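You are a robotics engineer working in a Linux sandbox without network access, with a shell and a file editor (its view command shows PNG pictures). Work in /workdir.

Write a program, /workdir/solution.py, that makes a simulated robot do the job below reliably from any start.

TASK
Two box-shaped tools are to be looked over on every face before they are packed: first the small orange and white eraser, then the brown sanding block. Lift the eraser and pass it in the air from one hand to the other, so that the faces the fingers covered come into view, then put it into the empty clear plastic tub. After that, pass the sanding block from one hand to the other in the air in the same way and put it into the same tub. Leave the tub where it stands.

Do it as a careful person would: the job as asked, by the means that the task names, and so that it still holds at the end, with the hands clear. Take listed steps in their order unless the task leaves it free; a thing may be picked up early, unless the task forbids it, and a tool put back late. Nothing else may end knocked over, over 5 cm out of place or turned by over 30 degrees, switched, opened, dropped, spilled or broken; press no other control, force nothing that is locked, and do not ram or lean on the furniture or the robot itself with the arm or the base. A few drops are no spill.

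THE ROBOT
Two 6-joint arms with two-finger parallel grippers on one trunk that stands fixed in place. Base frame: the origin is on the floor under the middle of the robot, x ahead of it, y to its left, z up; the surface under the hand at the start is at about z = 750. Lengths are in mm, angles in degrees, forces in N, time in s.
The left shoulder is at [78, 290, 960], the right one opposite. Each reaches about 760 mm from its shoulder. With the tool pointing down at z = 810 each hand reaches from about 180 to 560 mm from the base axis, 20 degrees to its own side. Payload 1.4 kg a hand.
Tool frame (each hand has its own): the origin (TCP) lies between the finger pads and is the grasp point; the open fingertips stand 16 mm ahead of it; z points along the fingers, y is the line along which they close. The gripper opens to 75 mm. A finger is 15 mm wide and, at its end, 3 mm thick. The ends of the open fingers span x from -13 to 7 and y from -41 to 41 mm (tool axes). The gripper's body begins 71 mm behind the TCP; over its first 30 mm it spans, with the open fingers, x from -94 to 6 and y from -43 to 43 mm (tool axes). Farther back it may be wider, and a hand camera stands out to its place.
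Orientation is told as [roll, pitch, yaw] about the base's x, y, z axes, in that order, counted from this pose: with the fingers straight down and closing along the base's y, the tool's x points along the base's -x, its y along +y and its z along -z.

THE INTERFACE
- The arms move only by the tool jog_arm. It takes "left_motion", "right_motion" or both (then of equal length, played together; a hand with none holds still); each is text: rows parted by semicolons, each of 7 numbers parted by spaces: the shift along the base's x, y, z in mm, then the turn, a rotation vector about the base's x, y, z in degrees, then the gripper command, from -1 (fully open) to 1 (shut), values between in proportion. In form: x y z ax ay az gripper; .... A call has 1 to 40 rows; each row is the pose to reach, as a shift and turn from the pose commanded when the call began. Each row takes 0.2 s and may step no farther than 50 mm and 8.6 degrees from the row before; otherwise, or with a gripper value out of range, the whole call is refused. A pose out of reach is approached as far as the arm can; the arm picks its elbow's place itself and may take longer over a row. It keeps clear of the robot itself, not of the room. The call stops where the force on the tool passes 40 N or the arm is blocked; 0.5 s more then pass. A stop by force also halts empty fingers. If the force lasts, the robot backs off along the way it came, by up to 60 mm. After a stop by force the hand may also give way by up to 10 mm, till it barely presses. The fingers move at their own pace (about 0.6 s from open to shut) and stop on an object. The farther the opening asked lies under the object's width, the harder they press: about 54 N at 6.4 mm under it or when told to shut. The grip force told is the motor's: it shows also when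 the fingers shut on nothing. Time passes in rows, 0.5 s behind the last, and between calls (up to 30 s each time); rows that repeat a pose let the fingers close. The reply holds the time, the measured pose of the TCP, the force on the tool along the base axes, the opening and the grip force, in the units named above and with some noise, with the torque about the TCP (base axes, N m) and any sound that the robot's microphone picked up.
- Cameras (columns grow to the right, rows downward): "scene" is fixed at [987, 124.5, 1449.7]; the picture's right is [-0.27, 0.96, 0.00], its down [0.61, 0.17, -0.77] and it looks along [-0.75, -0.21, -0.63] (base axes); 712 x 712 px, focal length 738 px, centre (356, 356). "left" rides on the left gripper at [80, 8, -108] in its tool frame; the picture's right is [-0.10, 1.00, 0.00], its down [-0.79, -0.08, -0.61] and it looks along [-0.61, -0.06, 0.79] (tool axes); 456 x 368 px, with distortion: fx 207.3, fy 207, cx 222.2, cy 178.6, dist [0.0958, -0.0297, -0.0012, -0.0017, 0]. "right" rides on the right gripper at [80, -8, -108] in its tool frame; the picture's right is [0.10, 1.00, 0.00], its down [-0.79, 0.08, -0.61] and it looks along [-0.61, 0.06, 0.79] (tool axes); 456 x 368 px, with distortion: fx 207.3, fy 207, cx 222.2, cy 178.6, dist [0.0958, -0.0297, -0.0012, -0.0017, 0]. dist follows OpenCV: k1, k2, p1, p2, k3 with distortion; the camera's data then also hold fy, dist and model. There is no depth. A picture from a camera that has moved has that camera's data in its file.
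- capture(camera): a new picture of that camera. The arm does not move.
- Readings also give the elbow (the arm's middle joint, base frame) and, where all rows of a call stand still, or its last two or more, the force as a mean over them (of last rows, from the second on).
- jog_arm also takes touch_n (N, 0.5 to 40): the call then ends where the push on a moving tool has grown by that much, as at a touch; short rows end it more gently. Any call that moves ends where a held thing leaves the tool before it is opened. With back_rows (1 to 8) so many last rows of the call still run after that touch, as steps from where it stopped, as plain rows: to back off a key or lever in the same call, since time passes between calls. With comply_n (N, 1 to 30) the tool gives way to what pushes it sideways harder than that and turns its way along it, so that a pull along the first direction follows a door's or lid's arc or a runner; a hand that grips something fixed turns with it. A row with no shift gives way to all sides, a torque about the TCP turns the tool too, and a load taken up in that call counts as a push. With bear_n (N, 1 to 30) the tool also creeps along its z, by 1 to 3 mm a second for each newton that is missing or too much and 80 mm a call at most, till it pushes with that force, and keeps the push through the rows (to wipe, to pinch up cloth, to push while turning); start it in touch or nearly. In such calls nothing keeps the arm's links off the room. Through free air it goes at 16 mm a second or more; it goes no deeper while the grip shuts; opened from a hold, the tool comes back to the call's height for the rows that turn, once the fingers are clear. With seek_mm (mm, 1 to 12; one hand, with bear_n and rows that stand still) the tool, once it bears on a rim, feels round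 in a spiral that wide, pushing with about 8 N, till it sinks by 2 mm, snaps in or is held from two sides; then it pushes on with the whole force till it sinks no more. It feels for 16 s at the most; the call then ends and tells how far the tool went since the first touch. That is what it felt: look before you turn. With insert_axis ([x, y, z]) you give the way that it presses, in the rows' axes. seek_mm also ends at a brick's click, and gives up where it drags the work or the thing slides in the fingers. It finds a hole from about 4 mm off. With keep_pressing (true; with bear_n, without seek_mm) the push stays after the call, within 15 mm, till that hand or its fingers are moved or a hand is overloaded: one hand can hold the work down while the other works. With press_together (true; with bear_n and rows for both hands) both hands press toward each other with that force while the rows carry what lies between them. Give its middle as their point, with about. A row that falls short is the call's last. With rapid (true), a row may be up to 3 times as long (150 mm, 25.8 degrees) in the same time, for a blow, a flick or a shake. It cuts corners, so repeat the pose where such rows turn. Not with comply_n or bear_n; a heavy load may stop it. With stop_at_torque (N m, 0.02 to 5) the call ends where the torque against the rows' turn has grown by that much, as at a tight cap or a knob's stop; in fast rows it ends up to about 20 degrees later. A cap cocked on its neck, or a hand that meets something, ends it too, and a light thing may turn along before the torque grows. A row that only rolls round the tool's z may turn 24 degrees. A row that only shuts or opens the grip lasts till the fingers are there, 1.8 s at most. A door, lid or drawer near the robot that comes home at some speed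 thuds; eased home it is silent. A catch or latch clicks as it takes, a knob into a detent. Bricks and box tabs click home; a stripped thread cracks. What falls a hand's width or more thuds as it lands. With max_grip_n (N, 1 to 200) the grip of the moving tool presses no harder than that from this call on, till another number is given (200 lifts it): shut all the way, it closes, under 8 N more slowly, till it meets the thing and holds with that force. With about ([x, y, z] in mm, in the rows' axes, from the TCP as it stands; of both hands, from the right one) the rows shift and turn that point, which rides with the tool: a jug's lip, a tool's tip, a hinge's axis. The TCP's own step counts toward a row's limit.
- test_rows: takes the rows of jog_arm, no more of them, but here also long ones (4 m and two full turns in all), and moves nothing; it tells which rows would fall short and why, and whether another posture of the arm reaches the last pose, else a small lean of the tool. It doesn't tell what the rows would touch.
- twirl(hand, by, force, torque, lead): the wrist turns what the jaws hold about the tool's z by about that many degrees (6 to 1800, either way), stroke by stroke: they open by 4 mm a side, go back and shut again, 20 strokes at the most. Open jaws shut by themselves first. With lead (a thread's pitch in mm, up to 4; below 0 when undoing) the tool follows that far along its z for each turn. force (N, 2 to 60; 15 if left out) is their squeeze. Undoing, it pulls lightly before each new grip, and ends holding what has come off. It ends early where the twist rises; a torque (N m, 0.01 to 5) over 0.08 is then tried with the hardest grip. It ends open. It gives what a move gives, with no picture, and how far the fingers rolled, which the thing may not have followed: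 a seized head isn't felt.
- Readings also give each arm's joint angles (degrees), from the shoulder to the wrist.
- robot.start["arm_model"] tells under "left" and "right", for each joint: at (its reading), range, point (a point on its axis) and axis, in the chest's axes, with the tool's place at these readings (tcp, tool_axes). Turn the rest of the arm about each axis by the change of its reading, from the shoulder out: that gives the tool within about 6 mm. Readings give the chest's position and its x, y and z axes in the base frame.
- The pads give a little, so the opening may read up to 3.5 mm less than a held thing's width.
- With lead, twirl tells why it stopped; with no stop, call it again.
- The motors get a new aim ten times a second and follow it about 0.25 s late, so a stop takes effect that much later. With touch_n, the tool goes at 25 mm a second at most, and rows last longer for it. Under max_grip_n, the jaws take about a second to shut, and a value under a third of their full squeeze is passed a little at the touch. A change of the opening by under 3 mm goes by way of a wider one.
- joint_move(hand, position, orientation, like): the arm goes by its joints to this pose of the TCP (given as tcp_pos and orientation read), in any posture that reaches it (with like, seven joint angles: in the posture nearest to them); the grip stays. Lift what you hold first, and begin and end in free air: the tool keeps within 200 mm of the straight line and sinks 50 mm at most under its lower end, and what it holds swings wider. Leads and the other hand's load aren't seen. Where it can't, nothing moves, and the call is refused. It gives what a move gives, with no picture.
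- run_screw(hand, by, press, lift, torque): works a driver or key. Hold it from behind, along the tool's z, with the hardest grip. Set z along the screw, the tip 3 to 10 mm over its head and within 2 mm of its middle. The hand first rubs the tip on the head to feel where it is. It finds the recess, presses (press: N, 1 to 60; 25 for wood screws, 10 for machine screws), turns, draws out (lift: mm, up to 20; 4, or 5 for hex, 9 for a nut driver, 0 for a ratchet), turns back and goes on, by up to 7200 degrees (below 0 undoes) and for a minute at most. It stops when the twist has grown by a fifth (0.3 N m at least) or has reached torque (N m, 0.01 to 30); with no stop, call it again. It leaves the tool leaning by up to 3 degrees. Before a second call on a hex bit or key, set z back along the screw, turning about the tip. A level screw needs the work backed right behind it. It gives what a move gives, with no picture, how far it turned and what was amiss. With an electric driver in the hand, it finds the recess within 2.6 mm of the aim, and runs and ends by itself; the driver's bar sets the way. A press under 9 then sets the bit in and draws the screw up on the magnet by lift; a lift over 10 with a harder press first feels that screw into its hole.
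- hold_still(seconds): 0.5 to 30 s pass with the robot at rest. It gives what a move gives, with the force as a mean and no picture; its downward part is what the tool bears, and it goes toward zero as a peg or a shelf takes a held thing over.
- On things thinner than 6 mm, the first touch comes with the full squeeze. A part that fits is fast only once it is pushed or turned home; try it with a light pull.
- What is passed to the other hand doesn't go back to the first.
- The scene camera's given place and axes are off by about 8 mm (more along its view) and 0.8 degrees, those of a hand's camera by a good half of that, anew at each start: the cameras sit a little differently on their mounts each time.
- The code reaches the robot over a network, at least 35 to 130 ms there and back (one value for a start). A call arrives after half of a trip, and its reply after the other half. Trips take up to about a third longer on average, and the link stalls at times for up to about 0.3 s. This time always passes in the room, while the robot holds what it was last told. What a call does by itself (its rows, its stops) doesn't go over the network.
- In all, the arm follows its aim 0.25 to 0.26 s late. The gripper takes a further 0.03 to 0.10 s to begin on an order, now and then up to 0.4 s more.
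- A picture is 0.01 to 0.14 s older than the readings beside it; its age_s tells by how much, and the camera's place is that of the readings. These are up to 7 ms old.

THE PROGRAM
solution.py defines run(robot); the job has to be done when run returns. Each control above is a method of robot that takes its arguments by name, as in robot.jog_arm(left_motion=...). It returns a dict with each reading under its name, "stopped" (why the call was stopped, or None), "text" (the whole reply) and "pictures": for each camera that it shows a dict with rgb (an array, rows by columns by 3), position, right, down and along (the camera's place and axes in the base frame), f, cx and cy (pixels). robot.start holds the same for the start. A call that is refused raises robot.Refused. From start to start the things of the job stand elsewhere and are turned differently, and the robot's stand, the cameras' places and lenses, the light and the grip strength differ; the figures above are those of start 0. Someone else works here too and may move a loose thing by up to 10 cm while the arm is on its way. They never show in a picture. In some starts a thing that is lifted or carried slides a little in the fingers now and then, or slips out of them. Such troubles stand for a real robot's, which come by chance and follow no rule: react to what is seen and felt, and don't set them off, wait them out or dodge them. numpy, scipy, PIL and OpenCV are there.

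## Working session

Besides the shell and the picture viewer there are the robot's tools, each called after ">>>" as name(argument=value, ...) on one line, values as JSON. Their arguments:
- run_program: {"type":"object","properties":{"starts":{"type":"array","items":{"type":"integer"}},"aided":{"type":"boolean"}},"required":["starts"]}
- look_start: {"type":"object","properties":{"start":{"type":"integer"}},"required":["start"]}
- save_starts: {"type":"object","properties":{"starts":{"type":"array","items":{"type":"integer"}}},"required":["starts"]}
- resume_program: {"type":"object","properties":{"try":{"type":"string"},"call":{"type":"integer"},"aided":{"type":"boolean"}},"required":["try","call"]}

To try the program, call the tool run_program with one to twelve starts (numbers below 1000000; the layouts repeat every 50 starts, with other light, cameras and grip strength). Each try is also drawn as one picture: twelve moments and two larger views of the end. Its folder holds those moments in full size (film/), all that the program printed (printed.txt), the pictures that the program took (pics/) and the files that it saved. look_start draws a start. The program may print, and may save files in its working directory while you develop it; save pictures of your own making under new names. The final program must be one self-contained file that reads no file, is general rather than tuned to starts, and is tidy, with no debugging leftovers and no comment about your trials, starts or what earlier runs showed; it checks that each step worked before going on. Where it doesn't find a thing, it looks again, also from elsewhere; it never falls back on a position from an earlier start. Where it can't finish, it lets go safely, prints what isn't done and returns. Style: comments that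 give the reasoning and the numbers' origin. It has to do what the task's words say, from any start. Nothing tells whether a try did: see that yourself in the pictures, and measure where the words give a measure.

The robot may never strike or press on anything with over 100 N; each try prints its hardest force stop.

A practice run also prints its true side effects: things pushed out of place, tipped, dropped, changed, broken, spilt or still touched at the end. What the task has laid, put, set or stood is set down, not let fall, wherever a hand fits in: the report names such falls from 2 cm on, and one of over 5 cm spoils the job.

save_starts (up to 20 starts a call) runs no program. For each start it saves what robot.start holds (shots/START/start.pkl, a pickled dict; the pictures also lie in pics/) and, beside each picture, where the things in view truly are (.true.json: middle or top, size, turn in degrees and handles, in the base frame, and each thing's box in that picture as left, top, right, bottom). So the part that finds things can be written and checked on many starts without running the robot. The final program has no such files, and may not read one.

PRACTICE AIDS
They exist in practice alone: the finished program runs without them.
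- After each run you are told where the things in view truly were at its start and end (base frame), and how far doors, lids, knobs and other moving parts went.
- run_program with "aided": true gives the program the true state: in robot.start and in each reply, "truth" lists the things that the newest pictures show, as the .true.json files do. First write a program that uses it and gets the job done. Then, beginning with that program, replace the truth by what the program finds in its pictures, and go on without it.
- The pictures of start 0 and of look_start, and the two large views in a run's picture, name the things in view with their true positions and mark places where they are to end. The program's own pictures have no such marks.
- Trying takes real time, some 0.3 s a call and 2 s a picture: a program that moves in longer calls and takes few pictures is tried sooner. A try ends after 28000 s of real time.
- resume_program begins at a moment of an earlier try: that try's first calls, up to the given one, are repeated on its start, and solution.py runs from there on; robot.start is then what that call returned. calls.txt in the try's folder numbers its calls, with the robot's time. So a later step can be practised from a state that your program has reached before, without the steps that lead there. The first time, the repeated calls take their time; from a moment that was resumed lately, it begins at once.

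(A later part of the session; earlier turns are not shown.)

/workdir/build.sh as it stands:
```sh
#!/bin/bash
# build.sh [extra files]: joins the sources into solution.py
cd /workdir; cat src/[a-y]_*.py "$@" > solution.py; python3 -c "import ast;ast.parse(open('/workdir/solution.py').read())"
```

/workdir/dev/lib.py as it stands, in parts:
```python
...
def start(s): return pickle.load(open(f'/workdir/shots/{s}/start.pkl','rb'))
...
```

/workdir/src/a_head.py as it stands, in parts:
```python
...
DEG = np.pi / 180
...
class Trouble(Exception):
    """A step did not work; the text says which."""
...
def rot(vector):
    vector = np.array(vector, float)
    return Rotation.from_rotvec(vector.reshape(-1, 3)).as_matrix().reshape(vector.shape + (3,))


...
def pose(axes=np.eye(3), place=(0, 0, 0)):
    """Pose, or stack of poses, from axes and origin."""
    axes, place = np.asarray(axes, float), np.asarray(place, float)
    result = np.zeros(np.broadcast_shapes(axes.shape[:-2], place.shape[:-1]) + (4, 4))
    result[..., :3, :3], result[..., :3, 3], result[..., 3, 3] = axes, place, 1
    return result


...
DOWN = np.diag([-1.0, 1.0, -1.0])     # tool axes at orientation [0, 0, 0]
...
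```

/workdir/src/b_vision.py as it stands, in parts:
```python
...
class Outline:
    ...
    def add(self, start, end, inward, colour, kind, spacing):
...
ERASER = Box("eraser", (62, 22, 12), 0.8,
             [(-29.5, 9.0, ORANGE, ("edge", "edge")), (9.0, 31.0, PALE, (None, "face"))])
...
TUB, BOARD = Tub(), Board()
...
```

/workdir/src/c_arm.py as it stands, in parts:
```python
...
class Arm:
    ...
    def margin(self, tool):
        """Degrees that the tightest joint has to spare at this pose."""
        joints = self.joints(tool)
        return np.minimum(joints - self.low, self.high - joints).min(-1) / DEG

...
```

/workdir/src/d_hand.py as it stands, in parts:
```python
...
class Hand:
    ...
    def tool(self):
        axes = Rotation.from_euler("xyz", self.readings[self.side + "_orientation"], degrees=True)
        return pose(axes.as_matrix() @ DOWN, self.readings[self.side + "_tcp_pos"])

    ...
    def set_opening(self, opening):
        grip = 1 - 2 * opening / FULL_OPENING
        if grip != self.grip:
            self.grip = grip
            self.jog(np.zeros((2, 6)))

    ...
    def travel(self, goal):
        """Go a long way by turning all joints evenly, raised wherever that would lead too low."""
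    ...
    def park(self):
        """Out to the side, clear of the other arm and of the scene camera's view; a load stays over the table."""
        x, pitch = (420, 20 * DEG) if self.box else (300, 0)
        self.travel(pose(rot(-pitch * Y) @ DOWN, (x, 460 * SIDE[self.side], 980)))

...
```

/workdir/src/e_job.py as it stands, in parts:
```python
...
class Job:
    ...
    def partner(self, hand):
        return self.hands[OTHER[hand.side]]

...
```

```bash
cd /workdir/dev; cat > drop.py <<'EOF'

# ---- development only: forced drops
_pass, _set = Job.pass_over, Job.set_down
_done = set()
def _kind(job, box):
    h = int(abs(job.robot.start['left_tcp_pos'][0]) * 10)
    return KINDS[(h // (1 if box is ERASER else 7)) % len(KINDS)]
def _drop(job, hand, box, over_tub):
    _done.add(box)
    if over_tub:
        rng = np.random.default_rng(int(abs(job.robot.start['left_tcp_pos'][1]) * 10))
        job.partner(hand).park()
        goal = hand.tool.copy(); c = (goal @ hand.held)[:3, 3]
        goal[:2, 3] += job.things[TUB][:2, 3] - c[:2] + rng.normal(0, 20, 2)
        if hand.arm.margin(goal) < 3:
            goal = pose(rot(-20 * DEG * Y) @ DOWN, (*(job.things[TUB][:2, 3] + (20, 0)), 900))
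        hand.travel(goal)
    hand.set_opening(min(hand.opening + 12, 75)); hand.set_opening(0)
    print('FORCED', _kind(job, box), box.name)
    raise Trouble('forced slip')
def pass_over(self, box, giver):
    if box not in _done and _kind(self, box) == 'giver over tub': _drop(self, giver, box, True)
    _pass(self, box, giver)
def set_down(self, box, hand):
    if box not in _done and _kind(self, box).startswith('taker'): _drop(self, hand, box, 'tub' in _kind(self, box))
    _set(self, box, hand)
Job.pass_over, Job.set_down = pass_over, set_down
KINDS = ['giver over tub', 'taker at pass', 'taker over tub']
EOF
cd ..; ./build.sh dev/drop.py dev/spy.py
```

```text
(no output)
```

>>> run_program(starts=[63,64,66,68,69,71,72,74,76,77,82,84], aided=true)

```text
start 63: the program ran to its end; ended at 306 s after 147 calls; force stops 0; side effects: none; picture: runs/021_start63/film.png
truly, at the start (base frame, mm): eraser middle [429.0, -230.0, 756.0], turned -19.0 degrees; scrap tub middle [465.0, 19.0, 785.0], turned -67.0 degrees; sanding block middle [493.0, 255.0, 765.0], turned -56.0 degrees
truly, at the end (base frame, mm): eraser middle [427.0, 32.0, 765.0], turned 115.0 degrees; scrap tub middle [465.0, 19.0, 785.0], turned -67.0 degrees; sanding block middle [483.0, 12.0, 809.0], turned -92.0 degrees
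truly, parts that move: wooden box lid turns from 0 (shut) to 100 (open) degrees: -0 at the start, -0 to -0 on the way, -0 at the end
FORCED giver over tub eraser
Forced slip.
The eraser could not be passed as it was held.
FORCED taker over tub sanding block
Forced slip.
Done: the eraser was passed from hand to hand and is in the tub.
Done: the sanding block was passed from hand to hand and is in the tub.

start 64: the program ran to its end; ended at 1093 s after 546 calls; force stops 0; side effects: none; picture: runs/021_start64/film.png
truly, at the start (base frame, mm): eraser middle [573.0, -208.0, 756.0], turned 12.0 degrees; scrap tub middle [451.0, -26.0, 785.0], turned -123.0 degrees; sanding block middle [483.0, 171.0, 765.0], turned -1.0 degrees
truly, at the end (base frame, mm): eraser middle [434.0, -13.0, 760.0], turned 54.0 degrees; scrap tub middle [451.0, -26.0, 785.0], turned -123.0 degrees; sanding block middle [466.0, 1.0, 835.0], turned 6.0 degrees; pot of red poster paint middle [400.0, 710.0, 771.0], turned 90.0 degrees; pot of green poster paint middle [400.0, 800.0, 771.0], turned 90.0 degrees; unpainted foam flower head middle [570.0, 711.0, 759.0], turned 104.0 degrees; flat paint brush middle [475.0, 790.0, 755.0], turned 92.0 degrees
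truly, parts that move: wooden box lid turns from 0 (shut) to 100 (open) degrees: -0 at the start, -0 to -0 on the way, -0 at the end
The right hand is held up on its way to the eraser.
FORCED taker at pass eraser
Forced slip.
FORCED giver over tub sanding block
Forced slip.
The sanding block was not found.
The sanding block was not found.
The sanding block was not found.
The sanding block was not found.
The sanding block was not found.
The sanding block was not found.
The sanding block was not found.
The sanding block was not found.
The sanding block was not found.
The sanding block was not found.
The sanding block was not found.
The sanding block was not found.
The sanding block was not found.
The sanding block is not where it was seen.
The sanding block was not found.
The sanding block was not found.
The sanding block was not found.
The sanding block was not found.
The sanding block was not found.
Done: the eraser was passed from hand to hand and is in the tub.
Not done: the sanding block is not passed and not in the tub.

start 66: the program ran to its end; ended at 721 s after 143 calls; force stops 0; side effects: none; picture: runs/021_start66/film.png
truly, at the start (base frame, mm): eraser middle [393.0, -196.0, 756.0], turned -152.0 degrees; scrap tub middle [397.0, 38.0, 785.0], turned 71.0 degrees; sanding block middle [410.0, 342.0, 765.0], turned 167.0 degrees; foam offcut middle [678.0, 183.0, 789.0], turned 3.0 degrees; foam offcut middle [679.0, 301.0, 819.0], turned 96.0 degrees
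truly, at the end (base frame, mm): eraser middle [424.0, 77.0, 760.0], turned 125.0 degrees; scrap tub middle [397.0, 39.0, 785.0], turned 70.0 degrees; sanding block middle [410.0, 342.0, 765.0], turned 167.0 degrees; foam offcut middle [679.0, 301.0, 819.0], turned 96.0 degrees; foam offcut middle [692.0, 367.0, 786.0], turned 65.0 degrees; wooden box lid middle [700.0, -476.0, 819.0], turned to -0.0 degrees (shut 0.0, open 100.0)
truly, parts that move: wooden box lid turns from 0 (shut) to 100 (open) degrees: -0 at the start, -0 to -0 on the way, -0 at the end
FORCED taker over tub eraser
Forced slip.
The left hand cannot get at the eraser.
The left hand cannot get at the eraser.
The left hand cannot get at the eraser.
The left hand cannot get at the eraser.
The left hand cannot get at the eraser.
The left hand cannot get at the eraser.
The left hand cannot get at the eraser.
The left hand cannot get at the eraser.
The left hand cannot get at the eraser.
The left hand cannot get at the eraser.
The left hand cannot get at the eraser.
The left hand cannot get at the eraser.
The left hand cannot get at the eraser.
The left hand cannot get at the eraser.
The left hand cannot get at the eraser.
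The left hand cannot get at the eraser.
The left hand cannot get at the eraser.
The left hand cannot get at the eraser.
The left hand cannot get at the eraser.
Not done: the eraser is not in the tub.
Not done: the sanding block is not passed and not in the tub.

start 68: the program ran to its end; ended at 321 s after 168 calls; force stops 0; side effects: none; picture: runs/021_start68/film.png
truly, at the start (base frame, mm): eraser middle [363.0, -291.0, 756.0], turned -154.0 degrees; scrap tub middle [400.0, -48.0, 785.0], turned 93.0 degrees; sanding block middle [470.0, 260.0, 765.0], turned -80.0 degrees
truly, at the end (base frame, mm): eraser middle [370.0, -14.0, 765.0], turned -85.0 degrees; scrap tub middle [400.0, -48.0, 785.0], turned 93.0 degrees; sanding block middle [390.0, -73.0, 783.0], turned 97.0 degrees; wooden box lid middle [700.0, -576.0, 819.0], turned to -0.0 degrees (shut 0.0, open 100.0)
truly, parts that move: wooden box lid turns from 0 (shut) to 100 (open) degrees: -0 at the start, -0 to -0 on the way, -0 at the end
FORCED taker over tub eraser
Forced slip.
FORCED taker at pass sanding block
Forced slip.
Done: the eraser was passed from hand to hand and is in the tub.
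Done: the sanding block was passed from hand to hand and is in the tub.

start 69: the program ran to its end; ended at 371 s after 203 calls; force stops 0; side effects: none; picture: runs/021_start69/film.png
truly, at the start (base frame, mm): eraser middle [446.0, -194.0, 756.0], turned -106.0 degrees; scrap tub middle [415.0, -4.0, 785.0], turned -167.0 degrees; sanding block middle [463.0, 222.0, 765.0], turned 88.0 degrees
truly, at the end (base frame, mm): eraser middle [445.0, 29.0, 760.0], turned 13.0 degrees; scrap tub middle [417.0, -4.0, 785.0], turned -167.0 degrees; sanding block middle [418.0, -3.0, 777.0], turned -4.0 degrees
truly, parts that move: wooden box lid turns from 0 (shut) to 100 (open) degrees: -0 at the start, -0 to -0 on the way, -0 at the end
FORCED taker over tub eraser
Forced slip.
FORCED taker at pass sanding block
Forced slip.
Done: the eraser was passed from hand to hand and is in the tub.
Done: the sanding block was passed from hand to hand and is in the tub.

start 71: the program ran to its end; ended at 524 s after 299 calls; force stops 0; side effects: none; picture: runs/021_start71/film.png
truly, at the start (base frame, mm): eraser middle [552.0, -356.0, 756.0], turned 137.0 degrees; scrap tub middle [513.0, 29.0, 785.0], turned -32.0 degrees; sanding block middle [446.0, 247.0, 765.0], turned -159.0 degrees
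truly, at the end (base frame, mm): eraser middle [507.0, 49.0, 760.0], turned -31.0 degrees; scrap tub middle [507.0, 20.0, 785.0], turned -30.0 degrees; sanding block middle [491.0, 32.0, 778.0], turned -14.0 degrees
truly, parts that move: wooden box lid turns from 0 (shut) to 100 (open) degrees: -0 at the start, -0 to -0 on the way, -0 at the end
FORCED taker at pass eraser
Forced slip.
The left hand was stopped: stopped in row 9 (left hand): the held thing left the tool; the commanded pose is now the measured one.
The left hand was stopped: stopped in row 8 (left hand): the held thing left the tool; the commanded pose is now the measured one.
The left hand was stopped: stopped in row 9 (left hand): the held thing left the tool; the commanded pose is now the measured one.
FORCED taker at pass sanding block
Forced slip.
Done: the eraser was passed from hand to hand and is in the tub.
Done: the sanding block was passed from hand to hand and is in the tub.

start 72: the program ran to its end; ended at 1169 s after 525 calls; force stops 0; side effects: none; picture: runs/021_start72/film.png
truly, at the start (base frame, mm): eraser middle [561.0, -278.0, 756.0], turned 90.0 degrees; scrap tub middle [423.0, -45.0, 785.0], turned 19.0 degrees; sanding block middle [461.0, 200.0, 765.0], turned 169.0 degrees
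truly, at the end (base frame, mm): eraser middle [427.0, -77.0, 765.0], turned 13.0 degrees; scrap tub middle [418.0, -47.0, 785.0], turned 19.0 degrees; sanding block middle [422.0, -28.0, 769.0], turned -158.0 degrees; pot of red poster paint middle [400.0, 710.0, 771.0], turned 90.0 degrees; pot of green poster paint middle [400.0, 800.0, 771.0], turned 90.0 degrees; unpainted foam flower head middle [570.0, 711.0, 759.0], turned 104.0 degrees; flat paint brush middle [475.0, 790.0, 755.0], turned 92.0 degrees
truly, parts that move: wooden box lid turns from 0 (shut) to 100 (open) degrees: -0 at the start, -0 to -0 on the way, -0 at the end
FORCED giver over tub eraser
Forced slip.
The right hand cannot get at the eraser.
The eraser is not where the right hand last saw it.
The eraser is not where the right hand last saw it.
The eraser is not where the right hand last saw it.
The eraser is not where the right hand last saw it.
The eraser is not where the right hand last saw it.
The eraser is not where the right hand last saw it.
The eraser is not where the right hand last saw it.
The right hand cannot get at the eraser.
The eraser is not where the right hand last saw it.
The eraser is not where the right hand last saw it.
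The eraser is not where the right hand last saw it.
The eraser is not where the right hand last saw it.
The eraser is not where the right hand last saw it.
The eraser is not where the right hand last saw it.
The eraser is not where the right hand last saw it.
The eraser could not be passed as it was held.
FORCED giver over tub sanding block
Forced slip.
No hand can get at the sanding block.
No hand can get at the sanding block.
No hand can get at the sanding block.
No hand can get at the sanding block.
No hand can get at the sanding block.
No hand can get at the sanding block.
No hand can get at the sanding block.
No hand can get at the sanding block.
No hand can get at the sanding block.
No hand can get at the sanding block.
No hand can get at the sanding block.
No hand can get at the sanding block.
No hand can get at the sanding block.
No hand can get at the sanding block.
No hand can get at the sanding block.
No hand can get at the sanding block.
No hand can get at the sanding block.
No hand can get at the sanding block.
No hand can get at the sanding block.
Done: the eraser was passed from hand to hand and is in the tub.
Not done: the sanding block is not passed and not in the tub.

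start 74: the program ran to its end; ended at 330 s after 168 calls; force stops 0; side effects: none; picture: runs/021_start74/film.png
truly, at the start (base frame, mm): eraser middle [469.0, -136.0, 756.0], turned -95.0 degrees; scrap tub middle [388.0, 88.0, 785.0], turned -18.0 degrees; sanding block middle [439.0, 380.0, 765.0], turned -130.0 degrees
truly, at the end (base frame, mm): eraser middle [426.0, 101.0, 760.0], turned -17.0 degrees; scrap tub middle [388.0, 87.0, 785.0], turned -18.0 degrees; sanding block middle [366.0, 99.0, 777.0], turned -19.0 degrees; pot of red poster paint middle [350.0, 760.0, 771.0], turned 90.0 degrees; wooden box lid middle [700.0, -476.0, 819.0], turned to -0.0 degrees (shut 0.0, open 100.0); unpainted foam flower head middle [520.0, 761.0, 759.0], turned 104.0 degrees; foam offcut middle [679.0, 301.0, 819.0], turned 96.0 degrees; foam offcut middle [692.0, 367.0, 786.0], turned 65.0 degrees; foam sheet offcut middle [674.0, 531.0, 766.0], turned 102.0 degrees
truly, parts that move: wooden box lid turns from 0 (shut) to 100 (open) degrees: -0 at the start, -0 to -0 on the way, -0 at the end
FORCED taker at pass eraser
Forced slip.
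FORCED taker at pass sanding block
Forced slip.
Done: the eraser was passed from hand to hand and is in the tub.
Done: the sanding block was passed from hand to hand and is in the tub.

start 76: the program ran to its end; ended at 1012 s after 349 calls; force stops 0; side effects: none; picture: runs/021_start76/film.png
truly, at the start (base frame, mm): eraser middle [503.0, -145.0, 756.0], turned 149.0 degrees; scrap tub middle [484.0, 2.0, 785.0], turned -81.0 degrees; sanding block middle [491.0, 241.0, 765.0], turned 161.0 degrees
truly, at the end (base frame, mm): eraser middle [489.0, -7.0, 760.0], turned 173.0 degrees; scrap tub middle [483.0, 2.0, 785.0], turned -81.0 degrees; sanding block middle [491.0, 241.0, 765.0], turned 161.0 degrees; pot of red poster paint middle [400.0, 760.0, 771.0], turned 90.0 degrees
truly, parts that move: wooden box lid turns from 0 (shut) to 100 (open) degrees: -0 at the start, -0 to -0 on the way, -0 at the end
FORCED giver over tub eraser
Forced slip.
The eraser is not where the right hand last saw it.
The eraser is not where the right hand last saw it.
The eraser is not where the right hand last saw it.
The eraser is not where the right hand last saw it.
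The eraser is not where the right hand last saw it.
The eraser is not where the right hand last saw it.
The eraser is not where the right hand last saw it.
The eraser is not where the right hand last saw it.
The eraser is not where the right hand last saw it.
The eraser is not where the right hand last saw it.
The eraser is not where the right hand last saw it.
The eraser is not where the right hand last saw it.
The eraser is not where the right hand last saw it.
The eraser is not where the right hand last saw it.
The eraser is not where the right hand last saw it.
The eraser is not where the right hand last saw it.
The eraser is not where the right hand last saw it.
The eraser is not where the right hand last saw it.
The eraser is not where the right hand last saw it.
Not done: the eraser is not passed and not in the tub.
Not done: the sanding block is not passed and not in the tub.

start 77: the program ran to its end; ended at 1080 s after 495 calls; force stops 0; side effects: none; picture: runs/021_start77/film.png
truly, at the start (base frame, mm): eraser middle [507.0, -201.0, 756.0], turned 92.0 degrees; scrap tub middle [383.0, -32.0, 785.0], turned -102.0 degrees; sanding block middle [456.0, 287.0, 765.0], turned 159.0 degrees
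truly, at the end (base frame, mm): eraser middle [414.0, 18.0, 760.0], turned -17.0 degrees; scrap tub middle [383.0, -32.0, 785.0], turned -103.0 degrees; sanding block middle [385.0, -21.0, 792.0], turned 167.0 degrees; wooden box lid middle [700.0, -476.0, 819.0], turned to -0.0 degrees (shut 0.0, open 100.0); foam offcut middle [679.0, 301.0, 819.0], turned 96.0 degrees; foam offcut middle [692.0, 367.0, 786.0], turned 65.0 degrees; foam sheet offcut middle [674.0, 532.0, 766.0], turned 102.0 degrees
truly, parts that move: wooden box lid turns from 0 (shut) to 100 (open) degrees: -0 at the start, -0 to -0 on the way, -0 at the end
FORCED taker over tub eraser
Forced slip.
FORCED giver over tub sanding block
Forced slip.
The sanding block is not where it was seen.
The sanding block is not where it was seen.
No hand can get at the sanding block.
No hand can get at the sanding block.
No hand can get at the sanding block.
The sanding block was not found.
The sanding block is not where it was seen.
The sanding block is not where it was seen.
No hand can get at the sanding block.
No hand can get at the sanding block.
No hand can get at the sanding block.
No hand can get at the sanding block.
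No hand can get at the sanding block.
No hand can get at the sanding block.
The sanding block was not found.
The sanding block is not where it was seen.
The sanding block is not where it was seen.
No hand can get at the sanding block.
No hand can get at the sanding block.
Done: the eraser was passed from hand to hand and is in the tub.
Not done: the sanding block is not passed and not in the tub.

start 82: the program ran to its end; ended at 550 s after 259 calls; force stops 0; side effects: none; picture: runs/021_start82/film.png
truly, at the start (base frame, mm): eraser middle [425.0, -194.0, 756.0], turned 125.0 degrees; scrap tub middle [509.0, -19.0, 785.0], turned -35.0 degrees; sanding block middle [460.0, 180.0, 765.0], turned 20.0 degrees
truly, at the end (base frame, mm): eraser middle [512.0, 22.0, 760.0], turned 141.0 degrees; scrap tub middle [515.0, -9.0, 785.0], turned -37.0 degrees; sanding block middle [510.0, -34.0, 785.0], turned -35.0 degrees; pot of red poster paint middle [400.0, 660.0, 771.0], turned 90.0 degrees; pot of green poster paint middle [400.0, 750.0, 771.0], turned 90.0 degrees; flat paint brush middle [475.0, 740.0, 755.0], turned 92.0 degrees; unpainted foam flower head middle [570.0, 661.0, 759.0], turned 104.0 degrees
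truly, parts that move: wooden box lid turns from 0 (shut) to 100 (open) degrees: -0 at the start, -0 to -0 on the way, -0 at the end
FORCED taker over tub eraser
Forced slip.
The eraser is not where the left hand last saw it.
The left hand is held up on its way to the eraser.
The sanding block has shifted in the left hand.
The right hand did not get to where it was sent.
The sanding block has shifted in the right hand.
The sanding block has shifted in the right hand.
The sanding block has shifted in the right hand.
The sanding block has shifted in the right hand.
Done: the eraser was passed from hand to hand and is in the tub.
Done: the sanding block was passed from hand to hand and is in the tub.

start 84: the program ran to its end; ended at 547 s after 243 calls; force stops 0; side effects: none; picture: runs/021_start84/film.png
truly, at the start (base frame, mm): eraser middle [389.0, -241.0, 756.0], turned -96.0 degrees; scrap tub middle [394.0, -47.0, 785.0], turned 101.0 degrees; sanding block middle [515.0, 301.0, 765.0], turned 175.0 degrees
truly, at the end (base frame, mm): eraser middle [363.0, -23.0, 765.0], turned -84.0 degrees; scrap tub middle [393.0, -46.0, 785.0], turned 100.0 degrees; sanding block middle [408.0, -85.0, 801.0], turned 2.0 degrees
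truly, parts that move: wooden box lid turns from 0 (shut) to 100 (open) degrees: -0 at the start, -0 to -0 on the way, -0 at the end
FORCED giver over tub eraser
Forced slip.
The eraser is not where the right hand last saw it.
No hand can get at the eraser.
No hand can get at the eraser.
The eraser could not be passed as it was held.
The right hand has lost the eraser.
FORCED taker over tub sanding block
Forced slip.
Done: the eraser was passed from hand to hand and is in the tub.
Done: the sanding block was passed from hand to hand and is in the tub.
```

```bash
cd /workdir; ls; wc -l src/*; cat src/e_job.py
```

```text
build.sh
dev
pics
runs
shots
solution.py
src
start0
  130 src/a_head.py
  682 src/b_vision.py
   70 src/c_arm.py
  240 src/c_plan.py
  253 src/d_hand.py
  378 src/e_job.py
 1753 total


# ---------------------------------------------------------------- the job

ATTEMPTS = 20                         # for each box; a slide, a slip or a moved thing costs one
# Where a hand looks down from if the scene camera misses something: x, and y on its own side.
# Together these pictures cover what the arms can reach.
LOOKOUTS = ((340, 330), (440, 330), (440, 110), (340, 110))
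MOST_LOOKS = 3                        # from above a thing, each followed by a new plan


def levelled(view, model, at, floor=TABLE_Z):
    """A fitted pose set level and moved along the line of sight till the thing is on the floor."""
    index, up = upper_side(at)
    height = floor + (0 if model is TUB else model.size[index] / 2)
    return pose(rot(turn_onto(up, Z)) @ at[:3, :3], view.on_level(view.pixels(at[:3, 3]), height))


def same_way_round(tub, before):
    """The tub looks the same after half a turn; this is the one of its two poses that is nearer before."""
    return tub if tub[:3, 0] @ before[:3, 0] > 0 else tub @ turned(Z, np.pi)


def similar_posture(a, b):
    """Whether the arm's readings err about alike at these two tool poses, so that one look serves both."""
    return np.linalg.norm(difference(a, b)[1]) < 30 * DEG


def bottom(box, at):
    return carry(at, box.corners)[:, 2].min()


class Job:
    def __init__(self, robot):
        self.robot, self.readings = robot, dict(robot.start)
        self.hands = {side: Hand(robot, side, self.readings) for side in SIDE}
        self.things = {}                  # where the tub and the boxes that are still to be fetched lie
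        self.stale = True                 # whether they have to be found anew
        self.owner = {}                   # the hand that last held each box
        self.passed = set()               # the boxes that have gone from hand to hand
        self.released = set()             # those that were let go in the tub
        self.packed = {}                  # those that were then seen there, with their poses in the tub's axes
        self.misses = []                  # where a hand, looking from close by, did not find the present box
        self.blind_spots = []             # where in the air the second hand did not see it
        self.intent = None                # the placing in view of which the present box is passed

    def partner(self, hand):
        return self.hands[OTHER[hand.side]]

    # ------------------------------------------------------------ looking

    def views(self):
        """Pictures of the table: the scene camera's and, as long as more are wanted, the free hands'."""
        for hand in self.hands.values():
            hand.park()
        picture = self.robot.capture(camera="scene")["pictures"]["scene"]
        view = View(picture, camera_pose(picture))
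        view.picture = picture #dev
        yield view
        for hand in self.hands.values():
            if not hand.box:
                hand.set_opening(FULL_OPENING)
                for x, y in LOOKOUTS:
                    hand.travel(pose(DOWN, (x, y * SIDE[hand.side], TRAVEL_Z + 40)))
                    yield hand.look()
                hand.park()

    def survey(self, wanted):
        """Find the wanted things anew, and on the way any other box that the hands must keep clear of."""
        held = [hand.box for hand in self.hands.values()]
        models = [model for model in (TUB, BLOCK, ERASER) if model not in held and model not in self.packed]
        best, things = dict.fromkeys(models, FAIR), {}
        # What has twice turned out not to be the box is a look-alike.
        ruled_out = [a for a, b in itertools.combinations(self.misses, 2) if np.linalg.norm(a - b) < 25]
        for view in self.views():
            if view.pivot is None:
                board = find_board(view, shifted(650, 0, TABLE_Z), 150, 700)
                note('board', None if board is None else board[:3, 3]) #dev
                things.update({} if board is None else {BOARD: board})
            for model in (model for model in models if best[model] < SURE):
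                quality, at = find_tub(view) if model is TUB else find_box(view, model, ruled_out)
                show(view, 'survey', model, at, quality) #dev
                note('survey', model.name, quality, None if at is None else (levelled(view, model, at)[:3, 3], upper_side(at)[0])) #dev
                if quality > best[model]:
                    best[model], things[model] = quality, levelled(view, model, at)
                    if model is ERASER and BLOCK in things:
                        # Seen against the block's top, it must have fallen onto the block.
                        on_top = levelled(view, model, at, 2 * things[BLOCK][2, 3] - TABLE_Z)
                        foot = np.append(on_top[:2, 3], bottom(ERASER, on_top))
                        if room_among(foot[None], {BLOCK: things[BLOCK]}, False) < 1:
                            things[model] = on_top
            if all(best[model] >= SURE for model in wanted):
                break
        for model in wanted:
            if model not in things:
                self.misses = []
                raise Trouble("the %s was not found" % model.name)
        things[TUB] = same_way_round(things[TUB], self.things.get(TUB, things[TUB]))
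        self.things, self.stale = things, False

    def in_tub_things(self, tub):
        return {TUB: tub, **{box: tub @ at for box, at in self.packed.items()}}

    # ------------------------------------------------------------ the steps

    def choose_grasp(self, box, others):
        """The hand that gets at a box best; a box that has slipped goes back to the same hand if it can."""
        plans = [(hand, Grasp(hand.arm, box, self.things[box], others)) for hand in self.hands.values()]
        note('grasps', [(h.side, round(g.cost, 1), round(g.spare), round(g.room)) for h, g in plans]) #dev
        plans = [(hand, grasp) for hand, grasp in plans if grasp.possible]
        return min(plans, key=lambda plan: (plan[0] is not self.owner.get(box), plan[1].cost), default=None)

    def others(self, box):
        """What a hand must keep clear of at a box: all but the box itself and what it lies on."""
        level = bottom(box, self.things[box])
        things = {**self.things, **self.in_tub_things(self.things[TUB])}
        return {model: at for model, at in things.items()
                if model in (TUB, BOARD) or (model is not box and at[2, 3] > level)}

    def sight_box(self, hand, box, others):
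        """Where a hand that is over a box sees it and the things near it: (pose, others)."""
        at, view = self.things[box], hand.look()
        quality, seen = refind_box(view, box, at, bottom(box, at))
        show(view, 'hover', box, seen, quality, extra=at) #dev
        note('hover', quality, difference(at, seen)[0], difference(at, seen)[1] / DEG) #dev
        if quality < SEEN:
            self.misses.append(at[:2, 3])
            raise Trouble("the %s is not where it was seen" % box.name)
        # The things near by seem to be off as the box does; tub and board are looked at if they show.
        error = seen @ squaring(seen, at[:3, :3]) @ inverse(at)
        others = {model: error @ p for model, p in others.items()}
        if BOARD in others:
            board = find_board(view, others[BOARD] @ shifted(y=at[1, 3]), 40, 200)
            note('nearboard', None if board is None else (inverse(others[BOARD]) @ board)[:3, 3]) #dev
            others[BOARD] = others[BOARD] if board is None else board
        quality, tub = track(view, TUB, others[TUB], near(others[TUB], 8, 4 * DEG), 15)
        show(view, 'neartub', TUB, tub, quality) #dev
        note('neartub', quality, difference(others[TUB], tub)[0]) #dev
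        if quality > SURE:
            others[TUB] = tub
        return seen, others

    def pick(self, box, hand, grasp):
        """Take a lying box and lift it."""
        self.partner(hand).park()
        others = grasp.others
        for looks in itertools.count():
            above = grasp.at @ pose(place=HOVER * grasp.way) @ grasp.tool
            settled = looks == MOST_LOOKS or (looks and similar_posture(hand.tool, above))
            hand.set_opening(grasp.opening)
            hand.travel(above)
            if settled:
                break
            grasp = Grasp(hand.arm, box, *self.sight_box(hand, box, others), hand.tool)
            note('grasp', hand.side, grasp.cost, grasp.spare, grasp.room, grasp.choice[1:3] / DEG, grasp.choice[3:]) #dev
            if not grasp.possible:
                raise Trouble("the %s hand cannot get at the %s" % (hand.side, box.name))

        watch = Watch(hand, box, grasp.at)
        hand.way_out = hand.tool
        if grasp.room < 2 * ROOM:
            watch.steer(pose(place=80 * grasp.way) @ grasp.tool, 2)
        watch.steer(pose(place=(grasp.depth + 10) * grasp.way) @ grasp.tool, 3)
        watch.steer(grasp.tool, 2)
        hand.take(box, watch.at)
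        if hand is not self.owner.get(box):
            self.passed.discard(box)
        self.released.discard(box)
        self.owner[box], self.misses = hand, []
        del self.things[box]
        hand.way_out = watch.way_out(grasp.way)
        hand.withdraw()

    def pass_over(self, box, giver):
        """Hold a box out in the air and have the other hand take it."""
        taker = self.partner(giver)
        giver.inspect_load()
        passing = Passing(giver, taker, box, self.intent.pitch, self.blind_spots[-2:])
        note('passing', passing.cost, passing.spare, passing.room, passing.choice, 'pitch', self.intent.pitch / DEG, inverse(passing.grip)[:3, 3]) #dev
        if not passing.possible:
            self.put_aside(giver)
            raise Misfit("the %s could not be passed as it was held" % box.name)
        taker.park()
        giver.travel(passing.tool)
        giver.look()
        taker.set_opening(passing.opening)
        offered = giver.tool @ giver.held
        in_front = [carry(inverse(giver.held), piece) for piece in gripper_pieces(giver.opening)]

        def sight(at, reach, backs):
            """Where the taker sees the box, from the first of these distances that shows it well."""
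            for back in backs:
                taker.travel(at @ passing.grip @ shifted(z=-back))
                view = taker.look(aloft=True)
                quality, found = find_offered(view, box, pose(offered[:3, :3], at[:3, 3]), reach, in_front)
                show(view, 'pass', box, found, quality, in_front, extra=pose(offered[:3, :3], at[:3, 3])) #dev
                note('pass', back, quality, difference(at, found)[0], difference(offered, found)[1] / DEG) #dev
                if quality > SEEN:
                    return found
            raise Trouble("the %s hand does not see the %s" % (taker.side, box.name))

        # Should this fail, the next pass is made against another background.
        self.blind_spots.append(passing.tool[:3, 3])
        seen = sight(offered, (65, 65), passing.FAR)
        seen = sight(seen, (14, 30), (passing.STAND_OFF, passing.STAND_OFF + 20))
        watch = Watch(taker, box, seen, in_front)
        taker.way_out = taker.tool
        watch.steer(passing.grip @ shifted(z=-min(passing.size[2], 38) - 10), 3)
        # Between four fingers little of the box shows, so a poor last look is not held against it.
        watch.steer(passing.grip, 1, least=SEEN / 2)
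        self.robot.capture(camera="scene") #dev
        taker.take(box, watch.at)
        taker.way_out, self.blind_spots = None, []
        giver.way_out = giver.tool @ shifted(z=-passing.RETREAT)
        self.owner[box] = taker
        self.passed.add(box)
        giver.let_go(passing.release)
        giver.withdraw()

    def plan_placing(self, hand, tub, now=None):
        """A place on the tub's floor or, where what lies there leaves none, on top of that."""
        reserved = self.intent.reserved if hand.box is ERASER else None
        placing = Placing(hand.arm, hand.box, tub, self.in_tub_things(tub), hand.held, now, reserved)
        if placing.room < ROOM / 2 and self.packed:
            top = max(carry(at, box.corners)[:, 2].max() for box, at in self.packed.items())
            on_top = Placing(hand.arm, hand.box, tub, {TUB: tub}, hand.held, now, floor=top)
            placing = min(placing, on_top, key=lambda plan: plan.cost)
        note('placing', placing.cost, placing.spare, placing.room, placing.choice[:2], placing.choice[2:6] / DEG, placing.choice[6], 'floor', placing.floor) #dev
        if not placing.possible:
            box = hand.box
            self.put_aside(hand)
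            raise Misfit("the %s did not fit into the tub as it was held" % box.name)
        return placing

    def sight_tub(self, hand):
        """Where a hand that is over the tub sees it; if its load hides much of it, from a step aside."""
        tub, view = self.things[TUB], hand.look()

        def shown_after(step):
            return Traced(view, TUB, nudged(tub, -step)).share_shown

        steps = [length * rot(angle * DEG * Z) @ X for length in (70, 120) for angle in range(0, 360, 30)]
        steps = [step for step in steps if hand.arm.margin(nudged(hand.tool, step)) > 6]
        if steps and shown_after(np.zeros(3)) < 0.55:
            hand.travel(nudged(hand.tool, max(steps, key=shown_after)))
            view = hand.look()
        quality, seen = find_tub(view, tub)
        show(view, 'tub', TUB, seen, quality, extra=tub) #dev
        if quality < FAIR:
            raise Trouble("the tub is not where it was seen")
        note('tub', quality, difference(tub, seen)[0], difference(tub, same_way_round(seen, tub))[1] / DEG, 'shown', shown_after(np.zeros(3))) #dev
        return same_way_round(seen, tub)

    def set_down(self, box, hand):
        """Stand a box in the tub, let go, and see that it stays there."""
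        def over(rise):
            return pose(place=rise * placing.way) @ placing.thing @ inverse(hand.held)

        self.partner(hand).park()
        hand.inspect_load()
        placing = self.plan_placing(hand, self.things[TUB])
        for looks in itertools.count():
            settled = looks == MOST_LOOKS or (looks and similar_posture(hand.tool, placing.site @ over(HOVER)))
            hand.travel(placing.site @ over(HOVER))
            if settled:
                break
            placing = self.plan_placing(hand, self.sight_tub(hand), hand.tool)

        watch = Watch(hand, TUB, placing.site)
        hand.way_out = hand.tool
        # The block may hide most of the tub, so a poor look leaves the tub's pose as it was.
        watch.steer(over(TUB.HEIGHT - placing.floor + 20), 3, within=4, least=SEEN / 2)
        watch.steer(over(25), 1, least=SEEN / 2)
        # The arm is so soft that aiming 3 mm into the floor only makes sure of a light touch.
        watch.advance(over(-3), tries=1)
        hand.way_out = watch.way_out(placing.way)
        hand.let_go(placing.opening)
        self.released.add(box)
        hand.withdraw()

        view = hand.look()
        quality, tub = track(view, TUB, watch.at, near(watch.at, 8, 3 * DEG), 15)
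        guess = tub @ placing.thing
        found, at = refind_box(view, box, guess, bottom(box, guess))
        show(view, 'after', box, at, found, extra=guess) #dev
        note('after', quality, found, (inverse(tub) @ at)[:3, 3], placing.thing[:3, 3], upper_side(at)[0]) #dev
        if min(quality, found) < SEEN or not in_tub(tub, at):
            raise Trouble("the %s is not seen where it was set down" % box.name)
        self.packed[box] = inverse(tub) @ at

    def put_aside(self, hand):
        """Set what a hand holds on a free spot of the table, in the middle of that arm's reach."""
        site = shifted(480, 230 * SIDE[hand.side], TABLE_Z)
        placing = Placing(hand.arm, hand.box, site, self.things, hand.held, floor=0, along=(-30, 30), across=(-140, 140))
        note('aside', placing.cost, placing.spare, placing.room, placing.choice[:2], placing.choice[2:6] / DEG) #dev
        above, down = (site @ pose(place=rise * placing.way) @ placing.thing @ inverse(hand.held) for rise in (HOVER, -5))
        self.partner(hand).park()
        hand.travel(above)
        hand.way_out = hand.tool
        hand.go(down, tries=1)
        self.things[hand.box] = site @ placing.thing
        hand.let_go(placing.opening)
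        hand.withdraw()

    # ------------------------------------------------------------ trying till it is done

    def attempt(self, box):
        """Go on with a box from wherever it now is."""
        holding = any(hand.holds() for hand in self.hands.values())
        if self.stale or not (holding or box in self.things):
            self.survey([TUB] if holding else [TUB, box])
        tub = self.things[TUB]
        if not holding:
            plan = self.choose_grasp(box, self.others(box))
            # One that slipped into the tub is taken up and set down properly, if a hand fits in.
            if box in self.passed and in_tub(tub, self.things[box]) and (
                    box in self.released or not plan or plan[0] is not self.owner[box]):
                self.packed[box] = inverse(tub) @ self.things[box]
                return
            if not plan:
                raise Trouble("no hand can get at the %s" % box.name)
            arms = (self.partner(plan[0]).arm, plan[0].arm)
            self.intent = (shared_placing(arms, tub) if box is ERASER
                           else Placing(arms[0], box, tub, self.in_tub_things(tub)))
            self.pick(box, *plan)
        if box not in self.passed:
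            self.pass_over(box, self.owner[box])
        self.set_down(box, self.owner[box])

    def back_off(self):
        """After a trouble: let things come to rest and bring the hands out into free air."""
        self.readings.update(self.robot.hold_still(seconds=1))
        for hand in self.hands.values():
            if not hand.holds() and hand.grip == 1:
                hand.let_go(min(hand.opening + 20, FULL_OPENING))
            hand.withdraw()

    def deliver(self, box):
        """Whether the box could be passed and packed."""
        self.stale = True
        for tried in range(ATTEMPTS):
            try:
                if tried:
                    self.back_off()
                self.attempt(box)
                return True
            except Trouble as trouble:
                print("%s%s." % (str(trouble)[0].upper(), str(trouble)[1:]))
                note('TROUBLE', trouble) #dev
                self.stale |= not isinstance(trouble, Misfit)
        return False

    def finish(self):
        """Put down whatever is still held and take both hands away."""
        for _ in range(3):
            try:
                self.back_off()
                for hand in self.hands.values():
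                    if hand.holds():
                        self.put_aside(hand)
                for hand in self.hands.values():
                    hand.park()
                return
            except Trouble as trouble:
                print("While clearing away, %s." % trouble)


def run(robot):
    job = Job(robot)
    for box in (ERASER, BLOCK):
        if not job.deliver(box):
            break
    job.finish()
    for box in (ERASER, BLOCK):
        if box in job.packed:
            print("Done: the %s was passed from hand to hand and is in the tub." % box.name)
        else:
            print("Not done: the %s is not %s the tub." % (box.name, "in" if box in job.passed else "passed and not in"))
```

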